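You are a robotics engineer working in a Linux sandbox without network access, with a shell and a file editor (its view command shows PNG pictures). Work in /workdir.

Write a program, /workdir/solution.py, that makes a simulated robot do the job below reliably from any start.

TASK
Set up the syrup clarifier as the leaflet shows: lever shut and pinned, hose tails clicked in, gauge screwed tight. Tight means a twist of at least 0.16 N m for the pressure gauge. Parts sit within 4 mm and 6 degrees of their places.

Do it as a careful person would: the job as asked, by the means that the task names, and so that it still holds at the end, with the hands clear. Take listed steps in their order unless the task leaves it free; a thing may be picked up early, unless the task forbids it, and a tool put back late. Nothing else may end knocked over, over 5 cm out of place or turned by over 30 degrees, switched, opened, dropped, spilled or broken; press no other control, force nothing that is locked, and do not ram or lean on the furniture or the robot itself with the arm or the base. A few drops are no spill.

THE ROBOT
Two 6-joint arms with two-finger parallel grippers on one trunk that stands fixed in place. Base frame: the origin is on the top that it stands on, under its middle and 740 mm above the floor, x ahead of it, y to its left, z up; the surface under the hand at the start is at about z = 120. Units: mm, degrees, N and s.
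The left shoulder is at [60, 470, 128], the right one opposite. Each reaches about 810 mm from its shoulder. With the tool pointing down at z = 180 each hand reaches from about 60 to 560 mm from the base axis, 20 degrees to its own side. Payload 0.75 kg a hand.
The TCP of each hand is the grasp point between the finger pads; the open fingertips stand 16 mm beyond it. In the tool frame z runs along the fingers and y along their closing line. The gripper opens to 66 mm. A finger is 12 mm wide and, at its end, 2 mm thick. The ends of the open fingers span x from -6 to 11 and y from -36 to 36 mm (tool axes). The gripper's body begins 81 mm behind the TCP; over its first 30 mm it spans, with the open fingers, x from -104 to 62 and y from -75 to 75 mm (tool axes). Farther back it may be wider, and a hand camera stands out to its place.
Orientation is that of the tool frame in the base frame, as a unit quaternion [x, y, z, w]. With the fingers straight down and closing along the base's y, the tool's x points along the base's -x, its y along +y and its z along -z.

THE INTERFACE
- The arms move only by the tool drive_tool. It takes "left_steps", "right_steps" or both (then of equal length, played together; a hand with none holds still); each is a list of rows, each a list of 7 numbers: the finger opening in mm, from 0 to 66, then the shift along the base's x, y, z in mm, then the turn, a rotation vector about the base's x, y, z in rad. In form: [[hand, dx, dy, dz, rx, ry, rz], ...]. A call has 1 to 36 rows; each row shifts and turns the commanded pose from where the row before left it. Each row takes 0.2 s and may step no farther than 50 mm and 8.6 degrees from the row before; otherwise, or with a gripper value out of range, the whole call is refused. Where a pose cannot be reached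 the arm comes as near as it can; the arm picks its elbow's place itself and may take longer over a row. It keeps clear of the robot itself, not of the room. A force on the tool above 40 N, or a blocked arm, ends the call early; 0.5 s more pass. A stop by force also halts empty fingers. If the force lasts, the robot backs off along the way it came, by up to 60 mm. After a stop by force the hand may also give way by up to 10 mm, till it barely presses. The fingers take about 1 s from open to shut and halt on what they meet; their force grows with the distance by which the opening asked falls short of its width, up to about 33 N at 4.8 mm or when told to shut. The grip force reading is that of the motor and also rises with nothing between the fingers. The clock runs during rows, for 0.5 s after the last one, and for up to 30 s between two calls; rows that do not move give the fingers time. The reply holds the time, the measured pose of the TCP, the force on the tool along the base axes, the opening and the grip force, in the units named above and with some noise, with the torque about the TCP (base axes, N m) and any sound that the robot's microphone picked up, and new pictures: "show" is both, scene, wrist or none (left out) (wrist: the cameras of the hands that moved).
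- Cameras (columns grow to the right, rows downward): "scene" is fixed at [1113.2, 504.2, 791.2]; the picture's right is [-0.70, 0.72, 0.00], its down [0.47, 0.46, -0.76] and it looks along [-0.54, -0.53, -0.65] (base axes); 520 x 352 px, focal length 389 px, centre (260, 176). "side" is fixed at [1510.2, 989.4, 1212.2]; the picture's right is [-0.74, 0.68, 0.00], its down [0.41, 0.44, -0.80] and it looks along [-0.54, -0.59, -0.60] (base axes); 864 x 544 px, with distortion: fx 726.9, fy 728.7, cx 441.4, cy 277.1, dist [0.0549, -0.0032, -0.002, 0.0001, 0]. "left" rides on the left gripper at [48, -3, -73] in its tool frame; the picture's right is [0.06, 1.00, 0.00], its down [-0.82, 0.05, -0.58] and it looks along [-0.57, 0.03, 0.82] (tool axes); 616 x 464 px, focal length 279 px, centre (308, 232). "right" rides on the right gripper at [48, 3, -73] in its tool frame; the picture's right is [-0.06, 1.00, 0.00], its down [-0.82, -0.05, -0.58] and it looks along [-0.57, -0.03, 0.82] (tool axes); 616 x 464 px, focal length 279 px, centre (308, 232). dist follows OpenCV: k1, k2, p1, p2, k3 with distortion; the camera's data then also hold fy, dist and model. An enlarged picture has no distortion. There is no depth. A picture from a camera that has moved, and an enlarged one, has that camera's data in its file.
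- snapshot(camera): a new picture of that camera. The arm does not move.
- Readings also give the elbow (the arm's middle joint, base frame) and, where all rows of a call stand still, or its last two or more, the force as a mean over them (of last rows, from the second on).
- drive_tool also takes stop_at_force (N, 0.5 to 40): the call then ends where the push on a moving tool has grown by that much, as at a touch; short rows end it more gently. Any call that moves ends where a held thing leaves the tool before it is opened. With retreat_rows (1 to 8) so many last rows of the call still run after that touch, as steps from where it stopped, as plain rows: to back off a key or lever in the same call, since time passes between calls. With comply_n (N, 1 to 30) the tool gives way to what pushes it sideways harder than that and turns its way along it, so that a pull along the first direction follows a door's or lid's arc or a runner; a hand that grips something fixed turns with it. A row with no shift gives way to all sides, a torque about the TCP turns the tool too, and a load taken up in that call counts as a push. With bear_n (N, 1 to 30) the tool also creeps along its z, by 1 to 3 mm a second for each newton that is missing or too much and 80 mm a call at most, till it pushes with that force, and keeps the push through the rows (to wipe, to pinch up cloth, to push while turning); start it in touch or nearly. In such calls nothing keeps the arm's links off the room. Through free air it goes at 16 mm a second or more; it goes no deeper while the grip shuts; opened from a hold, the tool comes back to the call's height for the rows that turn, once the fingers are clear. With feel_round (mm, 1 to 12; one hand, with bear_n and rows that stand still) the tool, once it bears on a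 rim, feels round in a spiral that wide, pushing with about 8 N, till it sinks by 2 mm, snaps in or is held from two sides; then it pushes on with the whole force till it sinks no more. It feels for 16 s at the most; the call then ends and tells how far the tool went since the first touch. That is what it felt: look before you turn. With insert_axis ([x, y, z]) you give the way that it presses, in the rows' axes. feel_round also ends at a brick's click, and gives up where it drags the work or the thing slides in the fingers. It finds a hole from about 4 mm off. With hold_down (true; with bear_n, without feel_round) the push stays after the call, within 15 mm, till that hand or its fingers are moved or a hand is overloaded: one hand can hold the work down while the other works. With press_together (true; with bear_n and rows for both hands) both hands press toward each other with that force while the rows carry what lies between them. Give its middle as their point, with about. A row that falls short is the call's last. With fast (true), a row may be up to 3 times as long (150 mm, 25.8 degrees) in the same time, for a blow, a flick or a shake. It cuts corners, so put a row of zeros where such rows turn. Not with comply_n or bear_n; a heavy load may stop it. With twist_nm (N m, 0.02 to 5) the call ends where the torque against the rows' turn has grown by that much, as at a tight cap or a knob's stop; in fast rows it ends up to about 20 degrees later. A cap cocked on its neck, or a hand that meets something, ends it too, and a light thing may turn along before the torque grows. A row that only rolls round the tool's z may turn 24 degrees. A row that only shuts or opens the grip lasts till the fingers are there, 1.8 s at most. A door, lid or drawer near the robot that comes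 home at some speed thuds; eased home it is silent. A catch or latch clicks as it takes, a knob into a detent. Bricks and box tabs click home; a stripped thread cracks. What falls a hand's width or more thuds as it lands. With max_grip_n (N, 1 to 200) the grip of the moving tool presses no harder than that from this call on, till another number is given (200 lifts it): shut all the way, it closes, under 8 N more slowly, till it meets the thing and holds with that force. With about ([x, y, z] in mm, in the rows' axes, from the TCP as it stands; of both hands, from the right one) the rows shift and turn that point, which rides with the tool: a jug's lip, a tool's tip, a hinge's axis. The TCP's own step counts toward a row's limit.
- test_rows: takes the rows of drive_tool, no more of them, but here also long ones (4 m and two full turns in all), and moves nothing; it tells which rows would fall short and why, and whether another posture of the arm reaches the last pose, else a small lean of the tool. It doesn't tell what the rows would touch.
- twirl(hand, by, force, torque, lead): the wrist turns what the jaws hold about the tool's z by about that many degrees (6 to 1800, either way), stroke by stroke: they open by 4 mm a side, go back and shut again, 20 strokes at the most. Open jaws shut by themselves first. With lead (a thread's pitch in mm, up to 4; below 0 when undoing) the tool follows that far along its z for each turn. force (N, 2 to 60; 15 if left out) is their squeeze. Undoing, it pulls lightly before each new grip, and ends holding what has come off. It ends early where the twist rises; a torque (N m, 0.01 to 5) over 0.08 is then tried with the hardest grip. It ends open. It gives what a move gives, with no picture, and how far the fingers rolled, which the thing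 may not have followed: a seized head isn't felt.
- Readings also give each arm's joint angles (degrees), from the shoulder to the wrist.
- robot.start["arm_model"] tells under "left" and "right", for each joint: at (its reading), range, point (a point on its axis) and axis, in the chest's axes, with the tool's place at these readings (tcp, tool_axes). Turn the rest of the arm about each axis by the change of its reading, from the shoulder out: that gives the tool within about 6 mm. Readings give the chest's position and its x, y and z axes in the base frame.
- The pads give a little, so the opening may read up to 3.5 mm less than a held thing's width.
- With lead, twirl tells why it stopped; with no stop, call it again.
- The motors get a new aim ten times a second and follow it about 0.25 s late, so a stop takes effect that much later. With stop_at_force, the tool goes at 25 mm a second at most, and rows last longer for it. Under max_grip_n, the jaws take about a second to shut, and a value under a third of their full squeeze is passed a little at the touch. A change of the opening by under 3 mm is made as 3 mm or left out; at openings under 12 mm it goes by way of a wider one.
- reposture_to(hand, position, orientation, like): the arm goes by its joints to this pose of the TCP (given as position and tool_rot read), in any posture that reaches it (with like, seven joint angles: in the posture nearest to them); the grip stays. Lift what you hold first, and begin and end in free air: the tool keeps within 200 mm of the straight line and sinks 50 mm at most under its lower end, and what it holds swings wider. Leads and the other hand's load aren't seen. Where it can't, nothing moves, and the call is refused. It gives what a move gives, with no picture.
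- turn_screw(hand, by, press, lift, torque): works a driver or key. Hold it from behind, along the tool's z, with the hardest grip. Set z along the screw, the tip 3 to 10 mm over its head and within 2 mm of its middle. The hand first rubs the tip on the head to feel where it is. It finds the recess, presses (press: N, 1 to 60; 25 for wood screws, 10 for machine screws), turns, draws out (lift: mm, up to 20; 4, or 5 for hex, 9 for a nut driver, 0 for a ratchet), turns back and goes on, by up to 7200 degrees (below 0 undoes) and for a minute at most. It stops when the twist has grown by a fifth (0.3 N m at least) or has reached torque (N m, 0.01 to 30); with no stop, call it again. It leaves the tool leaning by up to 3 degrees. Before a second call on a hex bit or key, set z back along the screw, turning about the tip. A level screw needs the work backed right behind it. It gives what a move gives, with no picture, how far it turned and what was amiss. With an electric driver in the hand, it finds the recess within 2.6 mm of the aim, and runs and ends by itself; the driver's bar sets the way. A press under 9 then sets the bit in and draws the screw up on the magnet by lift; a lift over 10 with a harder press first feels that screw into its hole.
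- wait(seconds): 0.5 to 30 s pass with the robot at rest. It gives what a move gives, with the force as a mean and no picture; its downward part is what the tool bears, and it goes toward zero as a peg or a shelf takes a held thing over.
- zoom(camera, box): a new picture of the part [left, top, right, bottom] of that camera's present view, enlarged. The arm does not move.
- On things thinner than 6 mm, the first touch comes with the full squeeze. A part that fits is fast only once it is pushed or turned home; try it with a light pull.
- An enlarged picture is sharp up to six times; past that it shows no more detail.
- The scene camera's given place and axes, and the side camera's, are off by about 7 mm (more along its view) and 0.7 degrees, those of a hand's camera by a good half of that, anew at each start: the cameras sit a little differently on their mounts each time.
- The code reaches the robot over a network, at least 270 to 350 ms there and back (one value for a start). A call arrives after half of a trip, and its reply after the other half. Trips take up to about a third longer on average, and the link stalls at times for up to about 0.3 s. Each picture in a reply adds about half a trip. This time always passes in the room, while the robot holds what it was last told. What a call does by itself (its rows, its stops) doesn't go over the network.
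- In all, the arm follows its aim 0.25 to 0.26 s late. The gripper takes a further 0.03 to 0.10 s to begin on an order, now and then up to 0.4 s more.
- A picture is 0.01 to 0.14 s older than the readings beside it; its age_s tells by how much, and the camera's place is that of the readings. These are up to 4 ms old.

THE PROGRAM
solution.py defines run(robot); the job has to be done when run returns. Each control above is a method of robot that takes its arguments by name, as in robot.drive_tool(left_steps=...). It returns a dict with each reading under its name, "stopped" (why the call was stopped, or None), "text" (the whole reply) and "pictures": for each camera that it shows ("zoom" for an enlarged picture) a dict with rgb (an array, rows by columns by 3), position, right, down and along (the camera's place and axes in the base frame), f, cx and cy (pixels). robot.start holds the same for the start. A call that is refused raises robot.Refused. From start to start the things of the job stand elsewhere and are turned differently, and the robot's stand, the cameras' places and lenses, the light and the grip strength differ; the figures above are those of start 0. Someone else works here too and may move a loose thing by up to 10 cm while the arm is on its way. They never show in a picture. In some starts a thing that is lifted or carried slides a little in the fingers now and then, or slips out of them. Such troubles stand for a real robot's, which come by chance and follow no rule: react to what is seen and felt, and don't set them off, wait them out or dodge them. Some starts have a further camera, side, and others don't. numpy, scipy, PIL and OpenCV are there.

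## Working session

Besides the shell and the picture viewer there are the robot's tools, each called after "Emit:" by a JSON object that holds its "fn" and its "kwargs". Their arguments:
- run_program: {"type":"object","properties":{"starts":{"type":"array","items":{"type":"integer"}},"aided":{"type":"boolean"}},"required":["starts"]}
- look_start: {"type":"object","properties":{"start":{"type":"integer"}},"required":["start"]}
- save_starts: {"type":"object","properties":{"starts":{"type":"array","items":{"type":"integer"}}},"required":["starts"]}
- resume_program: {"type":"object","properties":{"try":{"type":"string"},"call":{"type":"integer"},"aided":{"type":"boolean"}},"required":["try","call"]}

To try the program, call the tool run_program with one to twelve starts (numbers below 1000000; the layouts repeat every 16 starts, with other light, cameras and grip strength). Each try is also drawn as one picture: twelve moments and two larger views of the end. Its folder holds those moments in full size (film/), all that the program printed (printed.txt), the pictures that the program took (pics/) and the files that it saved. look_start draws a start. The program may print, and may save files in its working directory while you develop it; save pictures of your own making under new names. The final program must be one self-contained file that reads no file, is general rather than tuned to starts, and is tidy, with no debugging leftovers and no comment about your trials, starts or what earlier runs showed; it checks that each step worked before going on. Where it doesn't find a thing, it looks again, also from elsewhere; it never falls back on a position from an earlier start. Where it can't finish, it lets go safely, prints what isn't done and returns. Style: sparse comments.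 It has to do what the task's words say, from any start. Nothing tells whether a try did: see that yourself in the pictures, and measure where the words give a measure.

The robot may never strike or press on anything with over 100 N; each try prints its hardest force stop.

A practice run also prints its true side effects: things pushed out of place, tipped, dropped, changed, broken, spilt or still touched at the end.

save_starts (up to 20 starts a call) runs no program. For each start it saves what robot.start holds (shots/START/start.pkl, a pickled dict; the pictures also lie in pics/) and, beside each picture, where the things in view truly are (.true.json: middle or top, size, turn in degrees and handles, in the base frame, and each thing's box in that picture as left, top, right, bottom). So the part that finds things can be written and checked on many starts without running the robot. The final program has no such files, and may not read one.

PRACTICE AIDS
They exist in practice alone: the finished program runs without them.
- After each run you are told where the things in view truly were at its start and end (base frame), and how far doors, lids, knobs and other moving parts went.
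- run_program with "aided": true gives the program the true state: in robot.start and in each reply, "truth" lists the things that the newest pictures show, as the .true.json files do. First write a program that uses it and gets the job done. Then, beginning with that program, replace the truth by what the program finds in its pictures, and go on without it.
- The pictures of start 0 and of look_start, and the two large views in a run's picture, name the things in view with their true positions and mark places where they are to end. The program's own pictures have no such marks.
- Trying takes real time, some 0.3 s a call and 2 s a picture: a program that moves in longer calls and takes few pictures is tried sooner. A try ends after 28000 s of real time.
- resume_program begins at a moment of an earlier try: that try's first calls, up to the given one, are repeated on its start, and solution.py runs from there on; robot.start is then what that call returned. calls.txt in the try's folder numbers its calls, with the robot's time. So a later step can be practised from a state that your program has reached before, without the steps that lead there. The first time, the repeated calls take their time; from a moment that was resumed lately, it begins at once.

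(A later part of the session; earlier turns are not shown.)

```bash
cd /workdir; cat src/h_plates.py src/j_lever.py src/m_job.py src/z_trace.py
```

```text
# ---------------------------------------------------------------- the plates

CAM_FACE = 86.7


def plate_grips(tab):
    return [(tilt / 70, at(0, tab - 4, 8.5) @ leaning(-90, tilt) @ at(-3.5, 0, -16)) for tilt in np.arange(15, 63, 2.5)]


def hung(cell, x, z=0.0):
    """A plate's pose so high above its place at x; higher up it leans toward the right arm, which eases the reach."""
    lean = np.interp(z, (26, 88, 120), (0, 8, 14))
    return cell.frame('press') @ at(x, max(0, z - 95), 101) @ rx(-lean) @ at(z=PRESS_TOP + z - 101)


def hanging(cell):
    """The plates in the press, from the head on."""
    names = [name for name, (shape, carrier, _) in cell.parts.items() if carrier == 'press' and shape in PLATES.values()]
    return sorted(names, key=lambda name: cell.parts[name][2][0, 3])


def close_up(cell):
    """Notes that the plates in the press are now face to face. Gives the length of the stack."""
    filled = 0
    for name in hanging(cell):
        half = cell.parts[name][0].high[0]
        cell.put(name, 'press', hung(cell, filled + half))
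        filled += 2 * half
    return filled


def watch_stack(cell):
    P = cell.frame('press')
    avoid = [(Shape([box(-40, 130, -80, 200, 100, 420)], 20), P)]
    cell.watch(cell.left, apply(P, [(50, -50, 250), (50, 50, 250), (50, 0, 150), (0, 0, 135)]), 290, P[:3, :3] @ (-1, 0, -0.6), avoid)


def entry_for(cell, half):
    """Where a plate can go down behind the others, and where these end."""
    end = max([0] + [cell.parts[n][2][0, 3] + cell.parts[n][0].high[0] for n in hanging(cell)])
    return min(end + half + 12, (end + CAM_FACE) / 2), end


def shove(cell, name, z):
    """Pushes the stack up to the head with the plate in the hand."""
    arm = cell.right
    X = hung(cell, close_up(cell) + cell.parts[name][0].high[0], z)
    arm.move(tool_for(cell, name, X), 3)
    trim, arm.trim = arm.trim, arm.trim + arm.lead(-3 * X[:3, 0])
    cell.drive({arm: [arm.aim] * 2})
    trace('  shoved', untwist(inv(X) @ cell.where(name)), arm.force)
    arm.trim = trim
    arm.move(tool_for(cell, name, X @ at(3)), 3)


def hang_plate(cell, name):
    """Lowers the plate in the right hand between the rails, closes up the stack with it, and hangs it as near as the fingers allow."""
    arm, half = cell.right, cell.parts[name][0].high[0]
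    go = lambda x, z, step: arm.move(tool_for(cell, name, hung(cell, x, z)), step)
    cell.travel(arm, tool_for(cell, name, hung(cell, entry_for(cell, half)[0], 135)))
    for _ in range(3):
        x, end = entry_for(cell, half)
        view = cell.look('left', 'press')
        expect(cell, name, [view], spread_of(0.7, 2, 2, 3, 0.5, 0.5))
        shot(f'{name}a{cell.robot.n}', view, cell.things())
        go(x, 126, 5)
        arm.settle(tool_for(cell, name, hung(cell, x, 126)), apply(cell.parts[name][2], (0, 0, -100)), 1.2, 2)
        if lower(cell, arm, [hung(cell, x, z) for z in (95, 88, 57, 26)], 14) < 7:
            if hanging(cell):
                shove(cell, name, 26)
            obstacles, x = cell.obstacles(arm), close_up(cell) + half + 0.5
            places = sorted(itertools.product(np.arange(x, CAM_FACE - half - 3), (1, 4, 7)), key=lambda p: p[0] + 2 * p[1])
            free = lambda x, z: clearance(cell.hand(2 * half + 3), tool_for(cell, name, hung(cell, x, z)), obstacles, 1) > 0
            x, z = next((p for p in places if free(*p)), places[-1])
            go(x, 26, 4)
            short = lower(cell, arm, [hung(cell, x, z - 2)], 8)
            trace('hung', name, x, z, short, untwist(inv(hung(cell, x)) @ cell.where(name)))
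            if short < 6:
                return let_go(cell, arm, 2 * half + 5, 'press', hung(cell, x))
        arm.trim = np.zeros(6)
        for z in (88, 95, 135):
            go(x, z, 10)
    raise Trouble(f'the {name} does not go between the rails')


def choose_plate(cell, kind):
    """The next plate of that kind, and a grip on it; one that has left the rack comes first."""
    half, tab, _ = PLATE_KINDS[kind]
    names = [n for n, (_, carrier, _) in cell.parts.items() if n.startswith(kind) and carrier != 'press']
    name, x = names[-1 if kind == 'pad' else 0], entry_for(cell, half)[0]
    if cell.parts[name][1] != 'rack':
        seek_plate(cell, name)
    route = [at(z=115) @ cell.where(name)] + [hung(cell, x, z) for z in (135, 95, 57, 30)]
    found = plan(cell, cell.right, name, plate_grips(tab), lambda G: [(0, route)], 2 * half + 6, 0.5)
    if not found:
        raise Trouble(f'the right hand finds no grip on the {name}')
    return name, found[0]


def seek_plate(cell, name):
    last, slot = cell.where(name), cell.frame('rack') @ rack_slot(int(name[-1]))
    cell.put(name, 'lost')
    for T in (last, slot):
        cell.watch(cell.right, apply(T, [(0, 0, 0), (0, 0, 20)]), 240, (0.3, 0.3, -1))
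        view = cell.picture('right')
        cell.put(name, None, T)
        shot(f'seek{name}{cell.robot.n}', view, cell.things(), 1)
        if cell.refit(name, [view], spread_of(6, 4, 4, 4, 4, 4), wide=True) > 0.5:
            return
        cell.put(name, 'lost')
    raise Trouble(f'the {name} is not to be found')


def stack_plates(cell):
    arm = cell.right
    watch_stack(cell)
    for kind in STACK[len(hanging(cell)):]:
        name, G = choose_plate(cell, kind)
        take(cell, arm, name, G, 2 * PLATE_KINDS[kind][0])
        arm.move(at(z=100) @ forward('right', arm.aim), 16)
        hang_plate(cell, name)
        view = cell.look('left', 'press')
        expect(cell, name, [view], spread_of(2, 1.5, 0.7, 0.5, 1.5, 1))
        shot(f'{name}b{cell.robot.n}', view, cell.things())
        X = inv(hung(cell, 0)) @ cell.where(name)
        if X[2, 3] > 3 or tilt_of(X) > 7:
            cell.put(name, None)
            raise Trouble(f'the {name} does not hang on the rails')
    cell.park(arm)


# ---------------------------------------------------------------- the lever


def lever_at(cell, angle):
    return cell.frame('press') @ at(*PIVOT) @ rz(angle)


def see_lever(cell):
    """The lever's angle, as the left hand's camera finds it."""
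    for direction in ((0.2, -0.2, -1), (0.6, -0.1, -1)):
        marks = apply(cell.frame('press'), [(105, 0, 139), (105, -70, 139), (170, 0, 139)])
        cell.watch(cell.left, marks, 210, direction)
        view = cell.look('left', 'press')
        red, top = colour_score(view.image, 'red'), [(x, y, 139) for x in range(0, 70, 5) for y in (-7, 0, 7)]
        redness = lambda a: cv2.remap(red, view.project(apply(lever_at(cell, a), top))[None].astype(np.float32), None, cv2.INTER_LINEAR).mean()
        cell.put('lever', 'press', lever_at(cell, max(np.arange(LEVER_SHUT - 3, LEVER_OPEN + 3), key=redness)))
        if cell.observe(view, 'press') and cell.refit('lever', [view], spread_of(0.4, 0.4, 0.4, 0.05, 0.05, 4)) > 0.4:
            angle = yaw_of(cell.parts['lever'][2])
            cell.put('lever', 'press', lever_at(cell, angle))
            shot(f'lever{angle:.0f}', view, cell.things(), 1)
            return angle
    raise Trouble('the lever is not to be seen')


KNOB_GRIPS = [(tilt / 150, at(KNOB, 0, 156) @ leaning(azimuth, tilt, roll) @ at(z=-4))
              for tilt in range(5, 76, 10) for azimuth in range(0, 360, 15) for roll in (0, 180)]
RESTS = {'left': [(130, -30, 127.8), (130, -41, 127.8)], 'right': [(-16, 0, 129.4), (-16, 20, 129.4), (-45, 0, 129.4)]}


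def choose_rest(cell, arm, hands):
    """The pose in which the shut fingers best hold the press down, clear of the other hand's poses, or None."""
    P, obstacles, options = cell.frame('press'), cell.things(), []
    for point, aside, tilt, roll in itertools.product(RESTS[arm.side], range(-60, 61, 20), range(0, 46, 5), (0, 45, -45, 90, -90)):
        point = apply(P, point) + (0, 0, 5 * np.sin(np.radians(tilt)))
        T = at(*point) @ leaning(arm.radial(point) + aside, tilt, roll) @ at(-3.5, 0, -16)
        effort = max(strain(arm.side, at(z=z) @ T) for z in (0, 40))
        if effort < 0.9:
            options.append((effort + tilt / 40 + abs(aside) / 200 + abs(roll) / 400, inv(P) @ T))
    free = lambda T: cell.room(arm, T, hands, 0, 15) >= 15 and cell.room(arm, at(z=8) @ T, obstacles, 0, 4) >= 4
    return next((B for _, B in sorted(options, key=lambda o: o[0]) if free(P @ B) and free(at(z=40) @ P @ B)), None)


def choose_swing(cell, arm, helper, angle, end):
    arc = [lever_at(cell, a) for a in np.linspace(angle, end, 5)]
    for G, _ in itertools.islice(plans(cell, arm, 'lever', KNOB_GRIPS, lambda G: [(0, arc)], 36, 2.5), 4):
        B = choose_rest(cell, helper, [(cell.hand(22), X @ G) for X in arc[::2]])
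        if B is not None:
            return G, B
    raise Trouble(f'the {arm.side} hand finds no grip on the lever')


def swing_lever(cell, arm, helper, angle, end, stride, most):
    """One hand holds the press down; the other turns the lever, pushing harder where it sticks."""
    cell.park(helper)
    G, B = choose_swing(cell, arm, helper, angle, end)
    trace('rest', B[:3, 3], B[:3, 2])
    cell.travel(arm, cell.where('lever') @ G @ at(z=-45), 44)
    arm.move(cell.where('lever') @ G, 7)
    arm.grip(0)
    cell.travel(helper, at(z=40) @ cell.frame('press') @ B, 0)
    helper.move(at(z=-3) @ cell.frame('press') @ B, 7)
    knob, force, held = apply(inv(G), (KNOB, 0, 156)), 0, helper.joints
    while arm.width > 15 and force <= most and angle > end + 4:
        target = max(angle - stride, end)
        push = -force * lever_at(cell, (angle + target) / 2)[:3, 1]
        arm.trim, helper.trim = arm.lead(push, knob), helper.lead(-0.4 * push - (0, 0, min(16 + force, 28)))
        cell.drive({helper: [held] * 2})
        stopped = cell.drive({arm: [inverse(arm.side, lever_at(cell, a) @ G) for a in np.linspace(angle, target, 5)[1:]]})
        last, angle = angle, bearing(apply(inv(lever_at(cell, 0)) @ arm.pose, knob))
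        trace('lever', target, angle, force, 'F', arm.force @ lever_at(cell, angle)[:3, :3], helper.force @ lever_at(cell, angle)[:3, :3], apply(inv(lever_at(cell, angle)) @ arm.pose, knob), helper.pose[:3, 3] - forward(helper.side, held)[:3, 3], arm.width)
        if stopped or norm(helper.pose[:3, 3] - forward(helper.side, held)[:3, 3]) > 12:
            break
        force = force + 3 if last - angle < 4 else max(0, force + min(0, angle - target - 2))
    cell.relax(arm, helper)
    cell.put('lever', 'press', lever_at(cell, angle))
    helper.move(at(z=45) @ helper.pose)
    cell.park(helper)
    let_go(cell, arm, 44)
    cell.park(cell.right)


def shut_lever(cell):
    for attempt in range(5):
        angle = see_lever(cell)
        trace('lever at', angle, place_of(cell.frame('press')))
        if angle < LEVER_SHUT + 2.2:
            return close_up(cell)
        if angle > LEVER_OPEN - 6:
            swing_lever(cell, cell.right, cell.left, angle, angle - 18, 2, 30)
        else:
            swing_lever(cell, cell.left, cell.right, angle, LEVER_SHUT - 7, 12, 3 + 3 * attempt)
    raise Trouble('the lever does not shut')


# ---------------------------------------------------------------- the job


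def clear_table(cell):
    """Finds the pin so as not to knock it away, and takes the pan out of the press's way."""
    if cell.parts['pin'][1] == 'lost':
        with contextlib.suppress(Trouble):
            seek(cell, 'pin')
    stage_pan(cell)


def place_press(cell):
    way = press_way(cell, best_place(cell, REACH_FOR_STACK, STACK_YAWS))
    lane = Shape([box(-110, 190, -100, 90, -30, 150), box(-20, 170, -270, -100, -30, 150)], 10)
    for _ in range(3):
        if cell.parts['pin'][1] is None and any(lane.distance(apply(inv(press_at(*p)) @ cell.where('pin'), [(0, 0, 0)])) < 20 for p in way[::3]):
            seek(cell, 'pin')
            stage_small(cell, 'pin')
    cell.park(cell.left)
    bring_press(cell, REACH_FOR_STACK, STACK_YAWS)


def put_down(cell, arm):
    """Gets rid of what the hand holds: a plate goes back into the rack, other parts onto the free table."""
    name = arm.load
    if arm is cell.right:
        slot = cell.frame('rack') @ rack_slot(int(name[-1]))
        routes, carrier = [[at(z=125) @ slot, slot]], 'rack'
    else:
        routes, carrier = [route for _, route in (pan_places(cell) if name == 'pan' else lying_places(cell, name))], None
    obstacles = cell.obstacles(arm)

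    def trouble(route):
        T = tool_for(cell, name, route[-1])
        return max(0.5, strain(arm.side, T)) - min(0, clearance(cell.hand(arm.width + 8), T, obstacles, 1))

    above, Y = min(routes, key=trouble)
    cell.travel(arm, tool_for(cell, name, above))
    lower(cell, arm, [at(z=-1) @ Y], 8)
    let_go(cell, arm, arm.width + 10, carrier, Y)


def withdraw(cell):
    """Frees both hands and takes them out of the way."""
    arms = sorted((cell.left, cell.right), key=lambda arm: bool(arm.load))
    for arm in arms:
        with contextlib.suppress(Trouble, cell.robot.Refused):
            cell.relax(arm)
            if arm.load:
                arm.move(at(z=max(30, 265 - cell.where(arm.load)[2, 3]) if arm is cell.right else 35) @ arm.pose)
                put_down(cell, arm)
            elif cell.room(arm, arm.pose, cell.obstacles(arm), arm.width) < 15:
                let_go(cell, arm, min(66, arm.width + 10))
        with contextlib.suppress(Trouble, cell.robot.Refused):
            cell.park(arm)


STEPS = [('finding the press, the rack and the tray', Cell.survey, 3),
         ('clearing the table', clear_table, 5),
         ('bringing the press within reach', place_press, 4),
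         ('sliding the drip pan in', slide_pan, 6),
         ('hanging the plates', stack_plates, 8),
         ('shutting the lever', shut_lever, 3),
         ('pinning the lever', fit_pin, 6),
         ('clicking the red tail in', lambda cell: fit_tail(cell, 'red'), 6),
         ('clicking the blue tail in', lambda cell: fit_tail(cell, 'blue'), 6),
         ('setting the gauge in', fit_gauge, 6),
         ('screwing the gauge tight', tighten_gauge, 3)]


def attempt(cell, what, step, tries):
    for again in range(tries):
        try:
            for name in REGIONS if again and step is not Cell.survey else ():
                cell.relocate(name)
            step(cell)
            return True
        except Exception as trouble:
            print(f'While {what}: {trouble}.')
            trace('TROUBLE', what, repr(trouble), cell.robot.n, '' if isinstance(trouble, Trouble) else __import__('traceback').format_exc())
            withdraw(cell)
    return False


def work(cell, first=0):
    for i, (what, step, tries) in list(enumerate(STEPS))[first:]:
        if not attempt(cell, what, step, tries):
            print('Not done:', '; '.join(what for what, _, _ in STEPS[i:]))
            return
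        trace('DONE', i, what, cell.robot.n, cell.readings['t'])
        CHECKPOINT[0](cell, str(i))
    withdraw(cell)


TRACE = [None]
CHECKPOINT = [None]


def trace(*items):
    with np.printoptions(suppress=True, precision=2, linewidth=200):
        print(*(round(i, 2) if isinstance(i, float) else i for i in items), file=TRACE[0] or open('trace.txt', 'a'))


def shot(name, view, items, k=1.5):
    im = cv2.resize(view.rgb, None, fx=k, fy=k, interpolation=cv2.INTER_CUBIC)
    for j, (m, T) in enumerate(items):
        i, u, n = view.outline(m, T, items[:j] + items[j + 1:])
        for a, b in zip(u, n):
            a = (a + .5) * k - .5
            t = np.array([b[1], -b[0]]) * 0.8
            cv2.line(im, tuple(((a - t) * 16).astype(int)), tuple(((a + t) * 16).astype(int)), (255, 0, 255), 1, cv2.LINE_AA, 4)
    cv2.imwrite(name.replace(' ', '_') + '.png', im[..., ::-1])
```

```bash
cd /workdir; cat src/k_plugs.py; cat dev/harness.py dev/final.py dev/build.py dev/replay.py; cat solution.py
```

```text
# ---------------------------------------------------------------- pin, tails and gauge


def round_grips(height, depth, tilts, spins=range(0, 360, 10), best=25):
    """Grips across a part's axis, with the fingers' ends so deep beyond it."""
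    return [(abs(tilt - best) / 100 + roll / 900, at(z=height) @ leaning(spin, tilt, roll) @ at(-3.5, 0, depth - 16))
            for tilt in tilts for spin in spins for roll in (0, 180)]


def holds_on(name, tilts, best):
    """The ways to hold a small part, best first: grips, thickness and spare opening."""
    if name == 'gauge':
        return [(round_grips(DIAL + 3, 9, tilts, (0, 180), best), 20, 10), (round_grips(DIAL, 6, tilts, (90, 270), best), 41.8, 10)]
    thick = 16.2 if name == 'pin' else 19
    return [(round_grips(8.5, depth, tilts, best=best), thick, spare) for depth, spare in ((4, 10), (2, 6))]


def seat_routes(cell, mouth):
    """For a grip, the ways of the part down into a mouth on the press, turned to suit the left arm."""
    S = cell.frame('press') @ mouth

    def routes(G):
        for aside in range(-45, 46, 15):
            Y = S @ rz(cell.left.radial(S[:3, 3]) + aside - bearing((S @ G)[:3, 2]))
            yield abs(aside) / 120, [at(z=45) @ Y, Y]
    return routes


def see_mouth(cell, view, seat):
    """The seat's pose in one view: first by the whole press, then by the edges round the mouth alone. None if it isn't seen."""
    S, others = cell.frame('press') @ seat, cell.things('press')
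    whole = Shape(moved(inv(seat), cell.whole('press').pieces))
    spread = spread_of(3, 3, 3, 0.5, 0.5, 0.5)
    U, _, share = best_fit(whole, [S] + align(whole, S, view, spread, others), [view], spread, others, (12, 8, 5, 4, 3))
    mouth = Shape(moved(inv(seat), PRESS.pieces + moved(cell.parts['lever'][2], LEVER.pieces)), 0.8).within(24)
    ray = inv(U)[:3] @ view.pose[:, 3]
    spread = spread_of(1.5, 1.5, 1.5, 0.05, 0.05, 0.05)
    spread[:3, :3] -= 2 * np.outer(ray, ray) / (ray @ ray)
    others = [(shape, U @ inv(S) @ T) for shape, T in cell.things('lever', 'left', 'right') if shape is not PRESS] + cell.things('press')
    V, _, near = best_fit(mouth, [U] + align(mouth, U, view, spread, others, 14), [view], spread, others, (8, 6, 4, 3))
    trace('   seat', view.camera, share, untwist(inv(S) @ U), near, untwist(inv(U) @ V)[:3])
    return V if near > 0.45 else U if share > 0.45 else None


def sight(cell, name, seat):
    """Looks at a part and its seat with both hands' cameras. Gives the seat's pose as the left hand sees it."""
    middle = (apply(cell.frame('press') @ seat, (0, 0, -8)) + apply(cell.where(name), cell.parts[name][0].middle)) / 2
    views, seats = [], []
    for camera in SHOULDERS:
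        view = cell.picture(camera, middle, 60)
        S = see_mouth(cell, view, seat)
        if S is not None:
            seats.append(S)
            shift = seats[0] @ inv(S)
            view.pose, view.hands = shift @ view.pose, [(hand, shift @ T) for hand, T in view.hands]
            views.append(view)
    if not views:
        raise Trouble('the press is not where it was')
    try:
        expect(cell, name, views, spread_of(2, 2, 2, 3, 3, 3))
    finally:
        for view in views:
            shot(f'{name}{cell.robot.n}{view.camera}', view, cell.things(), 1)
    return seats[0]


def lower_into(cell, name, seat):
    """Brings the part in the left hand down into its seat. Gives the seat's pose as that hand sees it."""
    arm, length = cell.left, -cell.parts[name][0].low[2]
    above = lambda S, z: tool_for(cell, name, S @ at(z=length + z))
    cell.travel(arm, above(cell.frame('press') @ seat, 25))
    cell.look('right', 'press')
    for _ in range(3):
        arm.move(above(cell.frame('press') @ seat, 9), 5)
        S = sight(cell, name, seat)
        for height in (4, 2.5, 2, 2, 2):
            arm.move(above(S, height), 3)
            arm.settle(above(S, height), apply(cell.parts[name][2], (0, 0, -length)), within=0.5, tries=3)
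            S = sight(cell, name, seat)
            tip = apply(inv(S) @ cell.where(name), (0, 0, -length))
            trace('  tip', tip, tilt_of(inv(S) @ cell.where(name)))
            if norm(tip[:2]) < 0.6 and height < 4:
                break
        short = lower(cell, arm, [S @ at(z=max(0, length - 14) - 2)], 3)
        if short < 7:
            return S
        arm.trim = np.zeros(6)
    raise Trouble(f'the {name} does not go into its seat')


def press_home(cell, name, S, forces):
    """Pushes the part down its seat, ever harder. Gives whether it clicked."""
    arm, cell.sounds = cell.left, []
    arm.move(tool_for(cell, name, S), 2)
    trim = arm.trim.copy()
    for force in forces:
        arm.trim = trim + arm.lead(np.array([0, 0, -force]), cell.parts[name][2][:3, 3])
        stopped = cell.drive({arm: [arm.aim] * 2})
        trace('  push', force, untwist(inv(S) @ cell.where(name)), arm.force, cell.sounds)
        if stopped or cell.sounds:
            break
    return bool(cell.sounds)


def watch_seat(cell, G, seat):
    T = cell.frame('press') @ seat
    across = rz(cell.left.radial(T[:3, 3]) + 90)[:3, 0] - (0, 0, 0.6)
    avoid = [(cell.hand(30), at(z=z) @ T @ G) for z in (0, 40, 80)]
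    cell.watch(cell.right, apply(T, [(0, 0, 0), (0, 0, 10), (0, 0, 20)]), 220, across, avoid)


def roll_out(cell, name):
    """Two fingertips on top of a part that lies against something draw it a little way into the open."""
    arm, X, radius = cell.left, cell.where(name), cell.parts[name][0].high[0]
    middle, across = apply(X, head_of(cell.parts[name][0])[1]), rz(bearing(X[:3, 2]) + 90)[:3, 0]
    room = lambda v: min(shape.distance(apply(inv(T), [middle + v]))[0] for shape, T in cell.things(name))
    shift = at(*max((8 * across, -8 * across), key=room))
    grips = round_grips(head_of(cell.parts[name][0])[1][2], -0.67 * radius, range(40, 141, 10), best=90)
    found = plan(cell, arm, name, [(cost + 6 * (X @ G)[2, 2], G) for cost, G in grips], lambda G: [(0, [shift @ X])], 1.5 * radius, 0.5)
    if not found:
        raise Trouble(f'the left hand finds no grip on the {name}')
    T = approach(cell, arm, name, found[0], 1.5 * radius)
    for goal in (at(z=-2.5) @ T, at(z=-2.5) @ shift @ T, at(z=5) @ shift @ T):
        arm.move(goal, 2)
        trace('   roll', arm.pose[:3, 3] - T[:3, 3], arm.force)
    arm.move(shift @ T @ at(z=-45))
    cell.put(name, None, shift @ X)


def lying_places(cell, name):
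    """Routes that lay a small part down near the left arm, its tip pointing away from it, best first."""
    spins = (90, 270) if name == 'gauge' else range(0, 360, 15)
    stances = [rz(yaw) @ at(z=cell.parts[name][0].high[1]) @ ry(-90) @ rz(spin) for yaw in (-30, 0, 30) for spin in spins]

    def cost(Y):
        return abs(norm(Y[:2, 3] - SHOULDERS['left'][:2]) - 480) / 200 + max(0, 160 - norm(Y[:3, 3] - cell.where('pan')[:3, 3])) / 100

    return sorted(((cost(route[-1]), route) for route in resting_places(cell, name, stances)), key=lambda r: r[0])[:144]


def stage_small(cell, name):
    """Lays a small part down where it is easy to take; one that is too hemmed in is only given more room."""
    routes = lying_places(cell, name)
    if not any(set_aside(cell, name, grips, routes, *sizes) for grips, *sizes in holds_on(name, range(40, 141, 10), 90)):
        roll_out(cell, name)


def choose_plug(cell, name, mouth):
    """A grip in which the part can go straight into its seat, with that seat, the thickness and the spare opening; or None."""
    for grips, thick, spare in holds_on(name, range(10, 81, 10), 25)[:None if name == 'gauge' else 1]:
        found = plan(cell, cell.left, name, grips, seat_routes(cell, mouth), thick + spare, 0.5)
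        if found:
            return found[0], inv(cell.frame('press')) @ found[1][-1], thick, spare
    return None


def plug(cell, name, mouth):
    """Takes a part and lowers it into its seat. Gives the seat on the press and its pose as the left hand sees it."""
    cell.park(cell.right)
    for _ in range(5):
        if cell.parts[name][1] not in ('tray', 'press'):
            seek(cell, name)
        if cell.parts[name][1] == 'tray' and not choose_plug(cell, name, mouth):
            bring_press(cell, REACH_FOR_PLUGS, PLUG_YAWS)
        found = choose_plug(cell, name, mouth)
        if found:
            G, seat, thick, spare = found
            watch_seat(cell, G, seat)
            take(cell, cell.left, name, G, thick, spare)
            return seat, lower_into(cell, name, seat)
        stage_small(cell, name)
    raise Trouble(f'the left hand finds no grip on the {name}')


def release(cell, name, seat, proud):
    """Lets go of a seated part, and makes sure that it stands no more than so proud."""
    cell.relax(cell.left)
    let_go(cell, cell.left, cell.left.width + 13, 'press', cell.frame('press') @ seat)
    X = inv(sight(cell, name, seat)) @ cell.where(name)
    trace('seated', name, untwist(X))
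    cell.put(name, 'press', cell.frame('press') @ seat @ X)
    if X[2, 3] > proud or norm(X[:2, 3]) > 3 or tilt_of(X) > 6:
        raise Trouble(f'the {name} is not home')
    cell.put(name, 'press', cell.frame('press') @ seat @ at(z=max(0, X[2, 3])) @ rz(yaw_of(X)))


def fit_pin(cell):
    seat, S = plug(cell, 'pin', at(*apply(cell.parts['lever'][2], (36.2, 0, 139))))
    lower(cell, cell.left, [S], 3)
    press_home(cell, 'pin', S, (4, 8))
    release(cell, 'pin', seat, 1.5)


def fit_tail(cell, colour):
    seat, S = plug(cell, colour, at(*SOCKETS[colour], SOCKET_TOP))
    clicked = press_home(cell, colour, S, range(6, 42, 5))
    trace('clicked', clicked)
    release(cell, colour, seat, 1.5 if clicked else 0.5)


def fit_gauge(cell):
    seat, S = plug(cell, 'gauge', at(*PORT, PORT_TOP))
    press_home(cell, 'gauge', S, (3, 6))
    release(cell, 'gauge', seat, 4)


def choose_sweep(cell):
    """The right hand's poses on the gauge, by their azimuth on the press, with the range through which it can turn clockwise."""
    obstacles, azimuths, options = cell.obstacles(cell.right, 'gauge'), np.arange(360, -360, -10), []
    for tilt, roll in itertools.product(range(10, 56, 5), (0, 180)):
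        def pose(a, tilt=tilt, roll=roll):
            return cell.frame('press') @ at(*PORT, PORT_TOP + 1.5 + DIAL) @ leaning(a, tilt, roll) @ at(z=-2)

        efforts = np.array([max(strain('right', pose(a) @ at(z=z)) for z in (0, -40)) for a in azimuths[:36]] * 2)
        options += [(efforts[i:i + 10].max() + tilt / 60, pose, azimuths[i]) for i in range(36) if efforts[i:i + 10].max() < 1]
    for _, pose, first in sorted(options, key=lambda o: o[0]):
        if all(cell.room(cell.right, pose(a), obstacles, 58, 4) > 3 for a in range(first, first - 91, -15)):
            return pose, first, first - 90
    raise Trouble('the right hand finds no grip on the gauge')


def stroke(cell, pose, azimuth, end):
    """Shuts on the gauge, turns it on clockwise and opens. Gives whether it has come up tight."""
    arm, torque, tight = cell.right, 0, False
    felt = lambda: azimuth + yaw_of(arm.pose @ inv(pose(azimuth)))
    if arm.grip(0) < 15:
        arm.grip(58)
        raise Trouble('the fingers missed the gauge')
    start = felt()
    while azimuth > end and not tight:
        way = np.linspace(azimuth, max(end, azimuth - (1.5 if torque > 0.18 else 15)), 4)[1:]
        stopped = cell.drive({arm: [inverse('right', pose(a)) for a in way]})
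        azimuth, torque = way[-1], cell.readings['right_moment'][2]
        tight = torque > 0.42 and felt() - azimuth > 1
        trace('   turn', azimuth, felt(), np.array(cell.readings['right_moment']), arm.force, arm.width, cell.sounds)
        if stopped:
            break
    cell.put('gauge', 'press', cell.where('gauge') @ rz(felt() - start))
    if torque > 0.18:
        cell.relax(arm)
    arm.grip(58)
    return tight


def tighten_gauge(cell):
    arm, tight = cell.right, False
    cell.park(cell.left)
    pose, first, end = choose_sweep(cell)
    square = lambda: first - (first + 5 - yaw_of(cell.parts['gauge'][2])) % 90 + 5
    for _ in range(8):
        cell.travel(arm, pose(square()) @ at(z=-45), 58)
        expect(cell, 'gauge', [cell.look('right', 'press')], spread_of(0.5, 0.5, 1.5, 1, 1, 5))
        X = cell.parts['gauge'][2]
        trace('gauge', untwist(inv(at(*PORT, PORT_TOP)) @ X), tight)
        if tight and X[2, 3] < PORT_TOP + 1.3:
            return cell.park(arm)
        cell.put('gauge', 'press', cell.frame('press') @ at(*PORT, X[2, 3]) @ rz(yaw_of(X)))
        arm.move(pose(square()), 7)
        arm.settle(pose(square()), (0, 0, 0), within=1.0, tries=2)
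        for turn_no in range(4):
            if turn_no:
                cell.drive({arm: [inverse('right', pose(a)) for a in np.linspace(end, square(), 13)[1:]]})
            tight = stroke(cell, pose, square(), end)
            if tight:
                break
        let_go(cell, arm, 58)
    raise Trouble('the gauge does not come up tight')


import pickle, copy, traceback, time, os
import lib
from lib import *
class Spy:
    """Counts calls, logs them, and remembers the last truth."""
    def __init__(s,robot,n=0):
        s._r=robot; s.start=robot.start; s.Refused=robot.Refused; s.n=n; s.log=[]; s.cell=None; s.truth={}; s.verbose=False; s.pics=[]
    def __getattr__(s,name):
        f=getattr(s._r,name)
        def g(**k):
            r=f(**k); s.n+=1
            for t in r.get('truth',[]) or []: s.truth[t['name']]=t
            c=s.cell
            if r.get('stopped') or s.verbose: trace('   call',s.n,name,{a:b for a,b in k.items() if 'steps' not in a},r['text'][:600].replace('\n',' | ') if s.verbose else r['stopped'])
            for l in r['text'].split('\n'):
                if (':' not in l and name not in('zoom','snapshot')) or 'sound' in l or 'heard' in l or 'slip' in l or 'slid' in l: trace('   call',s.n,'SAYS',l)
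            if c and 't' in r:
                s.log.append(dict(n=s.n,name=name,k={a:b for a,b in k.items() if 'steps' not in a},sides=[h for h in SHOULDERS if h+'_steps' in k],r={a:b for a,b in r.items() if a not in('pictures','truth')},
                   **{h:dict(cmd=getattr(c,h).command.copy(),play=getattr(c,h).play.copy(),aim=getattr(c,h).aim.copy(),trim=getattr(c,h).trim.copy()) for h in SHOULDERS}))
            return r
        return g
def save(cell,name):
    r=cell.robot; sh=cell.shapes; cell.robot=None; cell.shapes={}
    pickle.dump((cell,r.n,r.start),open(f'ck_{name}.pkl','wb')); cell.robot=r; cell.shapes=sh
    trace('CHECKPOINT',name,'call',r.n,'t',cell.readings['t'])
def begin(robot,path=None,cls=None):
    cls=cls or getattr(lib,'Job',Cell)
    if path:
        cell,n,start=pickle.load(open(path,'rb')); spy=Spy(robot,n); spy.start=start; cell.robot=spy; cell.__class__=cls; cell.sounds=[]
        for a in (cell.left,cell.right): a.adrift=getattr(a,'adrift',False); a.held=getattr(a,'held',0)
        for k,(sh,c,T) in cell.parts.items():
            new={'press':PRESS,'rack':RACK,'tray':TRAY,'lever':LEVER,'gauge':GAUGE,'leaflet':LEAFLET,'pin':PIN,'pan':getattr(lib,'PAN',None),**TAILS}.get(k) or PLATES[k.split()[0]]
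            cell.parts[k]=(new,c,T)
    else:
        spy=Spy(robot); cell=cls(spy)
    spy.cell=cell; lib.CHECKPOINT[0]=save
    old=cell.picture
    return cell
def finish(cell):
    pickle.dump(cell.robot.log,open('log.pkl','wb'))
def overlay(view,items,k=2,col=(255,0,255)):
    im=cv2.resize(view.rgb,None,fx=k,fy=k,interpolation=cv2.INTER_CUBIC)
    for j,(m,T) in enumerate(items):
        i,u,n=view.outline(m,T,items[:j]+items[j+1:])
        for a,b in zip(u,n):
            a=(a+.5)*k-.5; t=np.array([b[1],-b[0]])*1.2
            cv2.line(im,tuple(((a-t)*16).astype(int)),tuple(((a+t)*16).astype(int)),col,1,cv2.LINE_AA,4)
    return im
def shot(name,view,items,k=1.5):
    cv2.imwrite(name+'.png',overlay(view,items,k)[...,::-1])
"""Builds the self-contained solution from src, without the development aids."""
import ast, glob, sys, re
s=''.join(open(f).read() for f in sorted(glob.glob('/workdir/src/*.py')) if 'z_trace' not in f)
lines=s.split('\n'); drop=set()
def dev(n):
    if isinstance(n,ast.Expr) and isinstance(n.value,ast.Call):
        f=n.value.func
        return (isinstance(f,ast.Name) and f.id in('trace','shot')) or (isinstance(f,ast.Subscript) and getattr(f.value,'id','')=='CHECKPOINT')
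    if isinstance(n,(ast.For,ast.If)) and not n.orelse: return all(dev(b) for b in n.body)
    return False
for n in ast.walk(ast.parse(s)):
    if isinstance(n,ast.stmt) and dev(n): drop|=set(range(n.lineno-1,n.end_lineno))
out='\n'.join(l for i,l in enumerate(lines) if i not in drop and not l.endswith('# dev')).rstrip()+'\n'
out=out.replace('def work(cell, first=0):','def work(cell):').replace('list(enumerate(STEPS))[first:]','enumerate(STEPS)')
ast.parse(out)
assert not re.search(r'\b(trace|shot|CHECKPOINT|truth)\b|robot\.n\b|__import__',out), re.findall(r'.*\b(?:trace|shot|CHECKPOINT|truth)\b.*',out)
open(sys.argv[1] if len(sys.argv)>1 else '/workdir/solution.py','w').write(out); print(len(out.split('\n')),'lines')
import glob
s=''.join(open(f).read() for f in sorted(glob.glob('/workdir/src/*.py')))
open('/workdir/dev/lib.py','w').write(s.rstrip()+'\n')
from truth import *
import io
from PIL import Image
class Run:
    def __init__(s,name):
        s.d=f'/workdir/runs/{name}'; s.log=pickle.load(open(s.d+'/log.pkl','rb'))
        files=[f for f in sorted(glob.glob(s.d+'/pics/*.png'),key=lambda f:int(os.path.basename(f).split('_')[0])) if '/000_' not in f]
        ns=[int(l.split()[0]) for l in open(s.d+'/calls.txt') if l.split()[-1] in('snapshot','zoom')]
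        s.pics={n:[(os.path.basename(f)[:-4].split('_')[1],f)] for n,f in zip(ns[-len(files):],files)}
    def before(s,n,k): return [m for m in sorted(s.pics) if m<=n][-k:]
    def cell(s,ck,n=None):
        c,k,start=pickle.load(open(f'{s.d}/ck_{ck}.pkl','rb'))
        class R: pass
        R.start=start; R.n=k; R.Refused=KeyError; c.robot=R
        for key,(sh,ca,T) in c.parts.items():
            new={'press':PRESS,'rack':RACK,'tray':TRAY,'lever':LEVER,'gauge':GAUGE,'leaflet':LEAFLET,'pin':PIN,'pan':PAN,**TAILS}.get(key) or PLATES[key.split()[0]]
            c.parts[key]=(new,ca,T)
        if n: s.at(c,n)
        return c
    def at(s,c,n):
        e=[e for e in s.log if e['n']<=n][-1]; c.readings.update(e['r']); c.robot.n=n
        for h in SHOULDERS:
            a=getattr(c,h); a.aim=e[h]['aim']; a.opening=a.width
    def view(s,c,n,camera=None):
        s.at(c,n); k,f=s.pics[n][0]; j=json.load(open(f[:-4]+'.json'))
        pic=dict(j); pic['rgb']=np.array(Image.open(f).convert('RGB'))
        if k=='zoom':
            k=min(('scene','left','right'),key=lambda h: norm(np.array(j['position'])-(c.scene.given[:3,3] if h=='scene' else read_pose(c.readings,h)[:3,3])))
        v=View(k,pic); arm=getattr(c,k) if k in SHOULDERS else None
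        v.pose=c.calibration.camera(v,c.calibration.x)
        v.hands=[(c.hand(a.width),a.pose) for a in (c.left,c.right) if a is not arm]
        if arm: v.hands.append((Shape(c.hand(arm.width).pieces[5:],20),c.calibration.tool(v,c.calibration.x)))
        v.n=n
        return v
import sys; sys.path.insert(0,'/workdir/dev')
from harness import *
def run(robot):
    c=begin(robot)
    try: work(c)
    finally: finish(c)
```

```bash
cd /workdir; for s in 48 49 50 51 52 53 54 55 56 57 58 59; do echo "== $s"; grep -E "TROUBLE|DONE" runs/035_start$s/trace.txt | cut -c1-150 | awk '/DONE/{printf "%s@%s ", $2, $(NF-1); next} {print ""; print $0}' ; echo; done
```

```text
== 48
0@44 1@78 2@96 3@137 4@437 5@501 
TROUBLE pinning the lever Trouble('the left hand finds no place to look from') 507 

TROUBLE pinning the lever Trouble('the left hand finds no place to look from') 518 

TROUBLE pinning the lever Trouble('the left hand finds no place to look from') 529 

TROUBLE pinning the lever Trouble('the left hand finds no place to look from') 540 

TROUBLE pinning the lever Trouble('the left hand finds no place to look from') 551 

TROUBLE pinning the lever Trouble('the left hand finds no place to look from') 562 

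== 49
0@47 1@87 
TROUBLE bringing the press within reach Trouble('the left hand finds no place to look from') 106 
2@148 3@190 
TROUBLE hanging the plates Trouble('the pad 2 does not go between the rails') 346 
4@612 5@686 
TROUBLE pinning the lever Trouble('the left hand finds no place to look from') 692 

TROUBLE pinning the lever Trouble('the left hand finds no place to look from') 703 

TROUBLE pinning the lever Trouble('the pin is not where it should be') 720 

TROUBLE pinning the lever Trouble('the left hand finds no place to look from') 738 

TROUBLE pinning the lever Trouble('the left hand finds no place to look from') 749 

TROUBLE pinning the lever Trouble('the left hand finds no place to look from') 760 

== 50
0@48 1@87 2@142 3@187 4@478 5@550 6@654 
TROUBLE clicking the red tail in Trouble('the red does not go into its seat') 753 

TROUBLE clicking the red tail in Trouble('the rack is not to be seen') 771 

TROUBLE clicking the red tail in Trouble('the rack is not to be seen') 776 

TROUBLE clicking the red tail in Trouble('the rack is not to be seen') 781 

TROUBLE clicking the red tail in Trouble('the rack is not to be seen') 786 

TROUBLE clicking the red tail in Trouble('the rack is not to be seen') 791 

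== 51
0@39 1@76 2@146 3@201 4@489 5@565 6@631 7@727 8@777 9@830 10@983 
== 52
0@45 1@81 2@135 
TROUBLE sliding the drip pan in Trouble('the pan is not where it should be') 168 

TROUBLE sliding the drip pan in Trouble('the left hand finds no place to look from') 198 

TROUBLE sliding the drip pan in Trouble('the pan is not to be found') 242 

TROUBLE sliding the drip pan in Trouble('the left hand finds no place to look from') 267 

TROUBLE sliding the drip pan in Trouble('the pan is not to be found') 310 

TROUBLE sliding the drip pan in Trouble('the pan is not to be found') 353 

== 53
0@47 1@88 2@106 3@148 4@438 5@504 6@571 
TROUBLE clicking the red tail in Trouble('the red is not home') 686 
7@794 8@853 
TROUBLE setting the gauge in Trouble('the gauge is not where it should be') 869 

TROUBLE setting the gauge in Trouble('the left hand finds no place to look from') 894 

TROUBLE setting the gauge in Trouble('the left arm was stopped on its way: stopped in row 2 (left hand): the arm was blocked; the commanded pose is no

TROUBLE setting the gauge in Trouble('the left hand finds no place to look from') 922 

TROUBLE setting the gauge in Trouble('the left arm was stopped on its way: stopped in row 2 (left hand): the arm was blocked; the commanded pose is no

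TROUBLE setting the gauge in Trouble('the left hand finds no place to look from') 969 

== 54
0@46 1@83 2@125 3@168 4@480 5@550 6@641 7@702 
TROUBLE clicking the blue tail in Trouble('the blue does not go into its seat') 802 
8@908 9@1004 10@1154 
== 55
0@46 1@90 2@123 3@163 
TROUBLE hanging the plates Trouble('the frame 4 does not go between the rails') 286 

TROUBLE hanging the plates Trouble('the frame 4 does not go between the rails') 405 

TROUBLE hanging the plates Trouble('the frame 4 does not go between the rails') 522 

TROUBLE hanging the plates Trouble('the frame 4 does not go between the rails') 642 

TROUBLE hanging the plates Trouble('the frame 4 does not go between the rails') 759 
4@1049 5@1115 6@1177 7@1238 8@1291 9@1343 10@1493 
== 56
0@46 1@86 2@144 3@189 4@485 5@553 6@621 7@706 8@768 
TROUBLE setting the gauge in Trouble('the gauge is not where it should be') 820 
9@877 10@1029 
== 57
0@48 1@86 2@140 3@187 4@475 5@545 6@599 7@665 8@726 9@824 10@972 
== 58
0@44 1@83 2@118 3@162 4@449 5@521 6@649 7@780 
TROUBLE clicking the blue tail in Trouble('the blue is not home') 841 
8@901 9@942 10@1093 
== 59
0@47 1@85 2@121 3@163 4@457 5@519 6@580 7@667 8@725 
TROUBLE setting the gauge in Trouble('the gauge is not where it should be') 743 

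TROUBLE setting the gauge in Trouble('the left hand finds no grip on the gauge') 776 

TROUBLE setting the gauge in Trouble('the left hand finds no place to look from') 782 

TROUBLE setting the gauge in Trouble('the left hand finds no place to look from') 833 

TROUBLE setting the gauge in Trouble('the left hand finds no place to look from') 848 

TROUBLE setting the gauge in Trouble('the left hand finds no grip on the gauge') 867 
```

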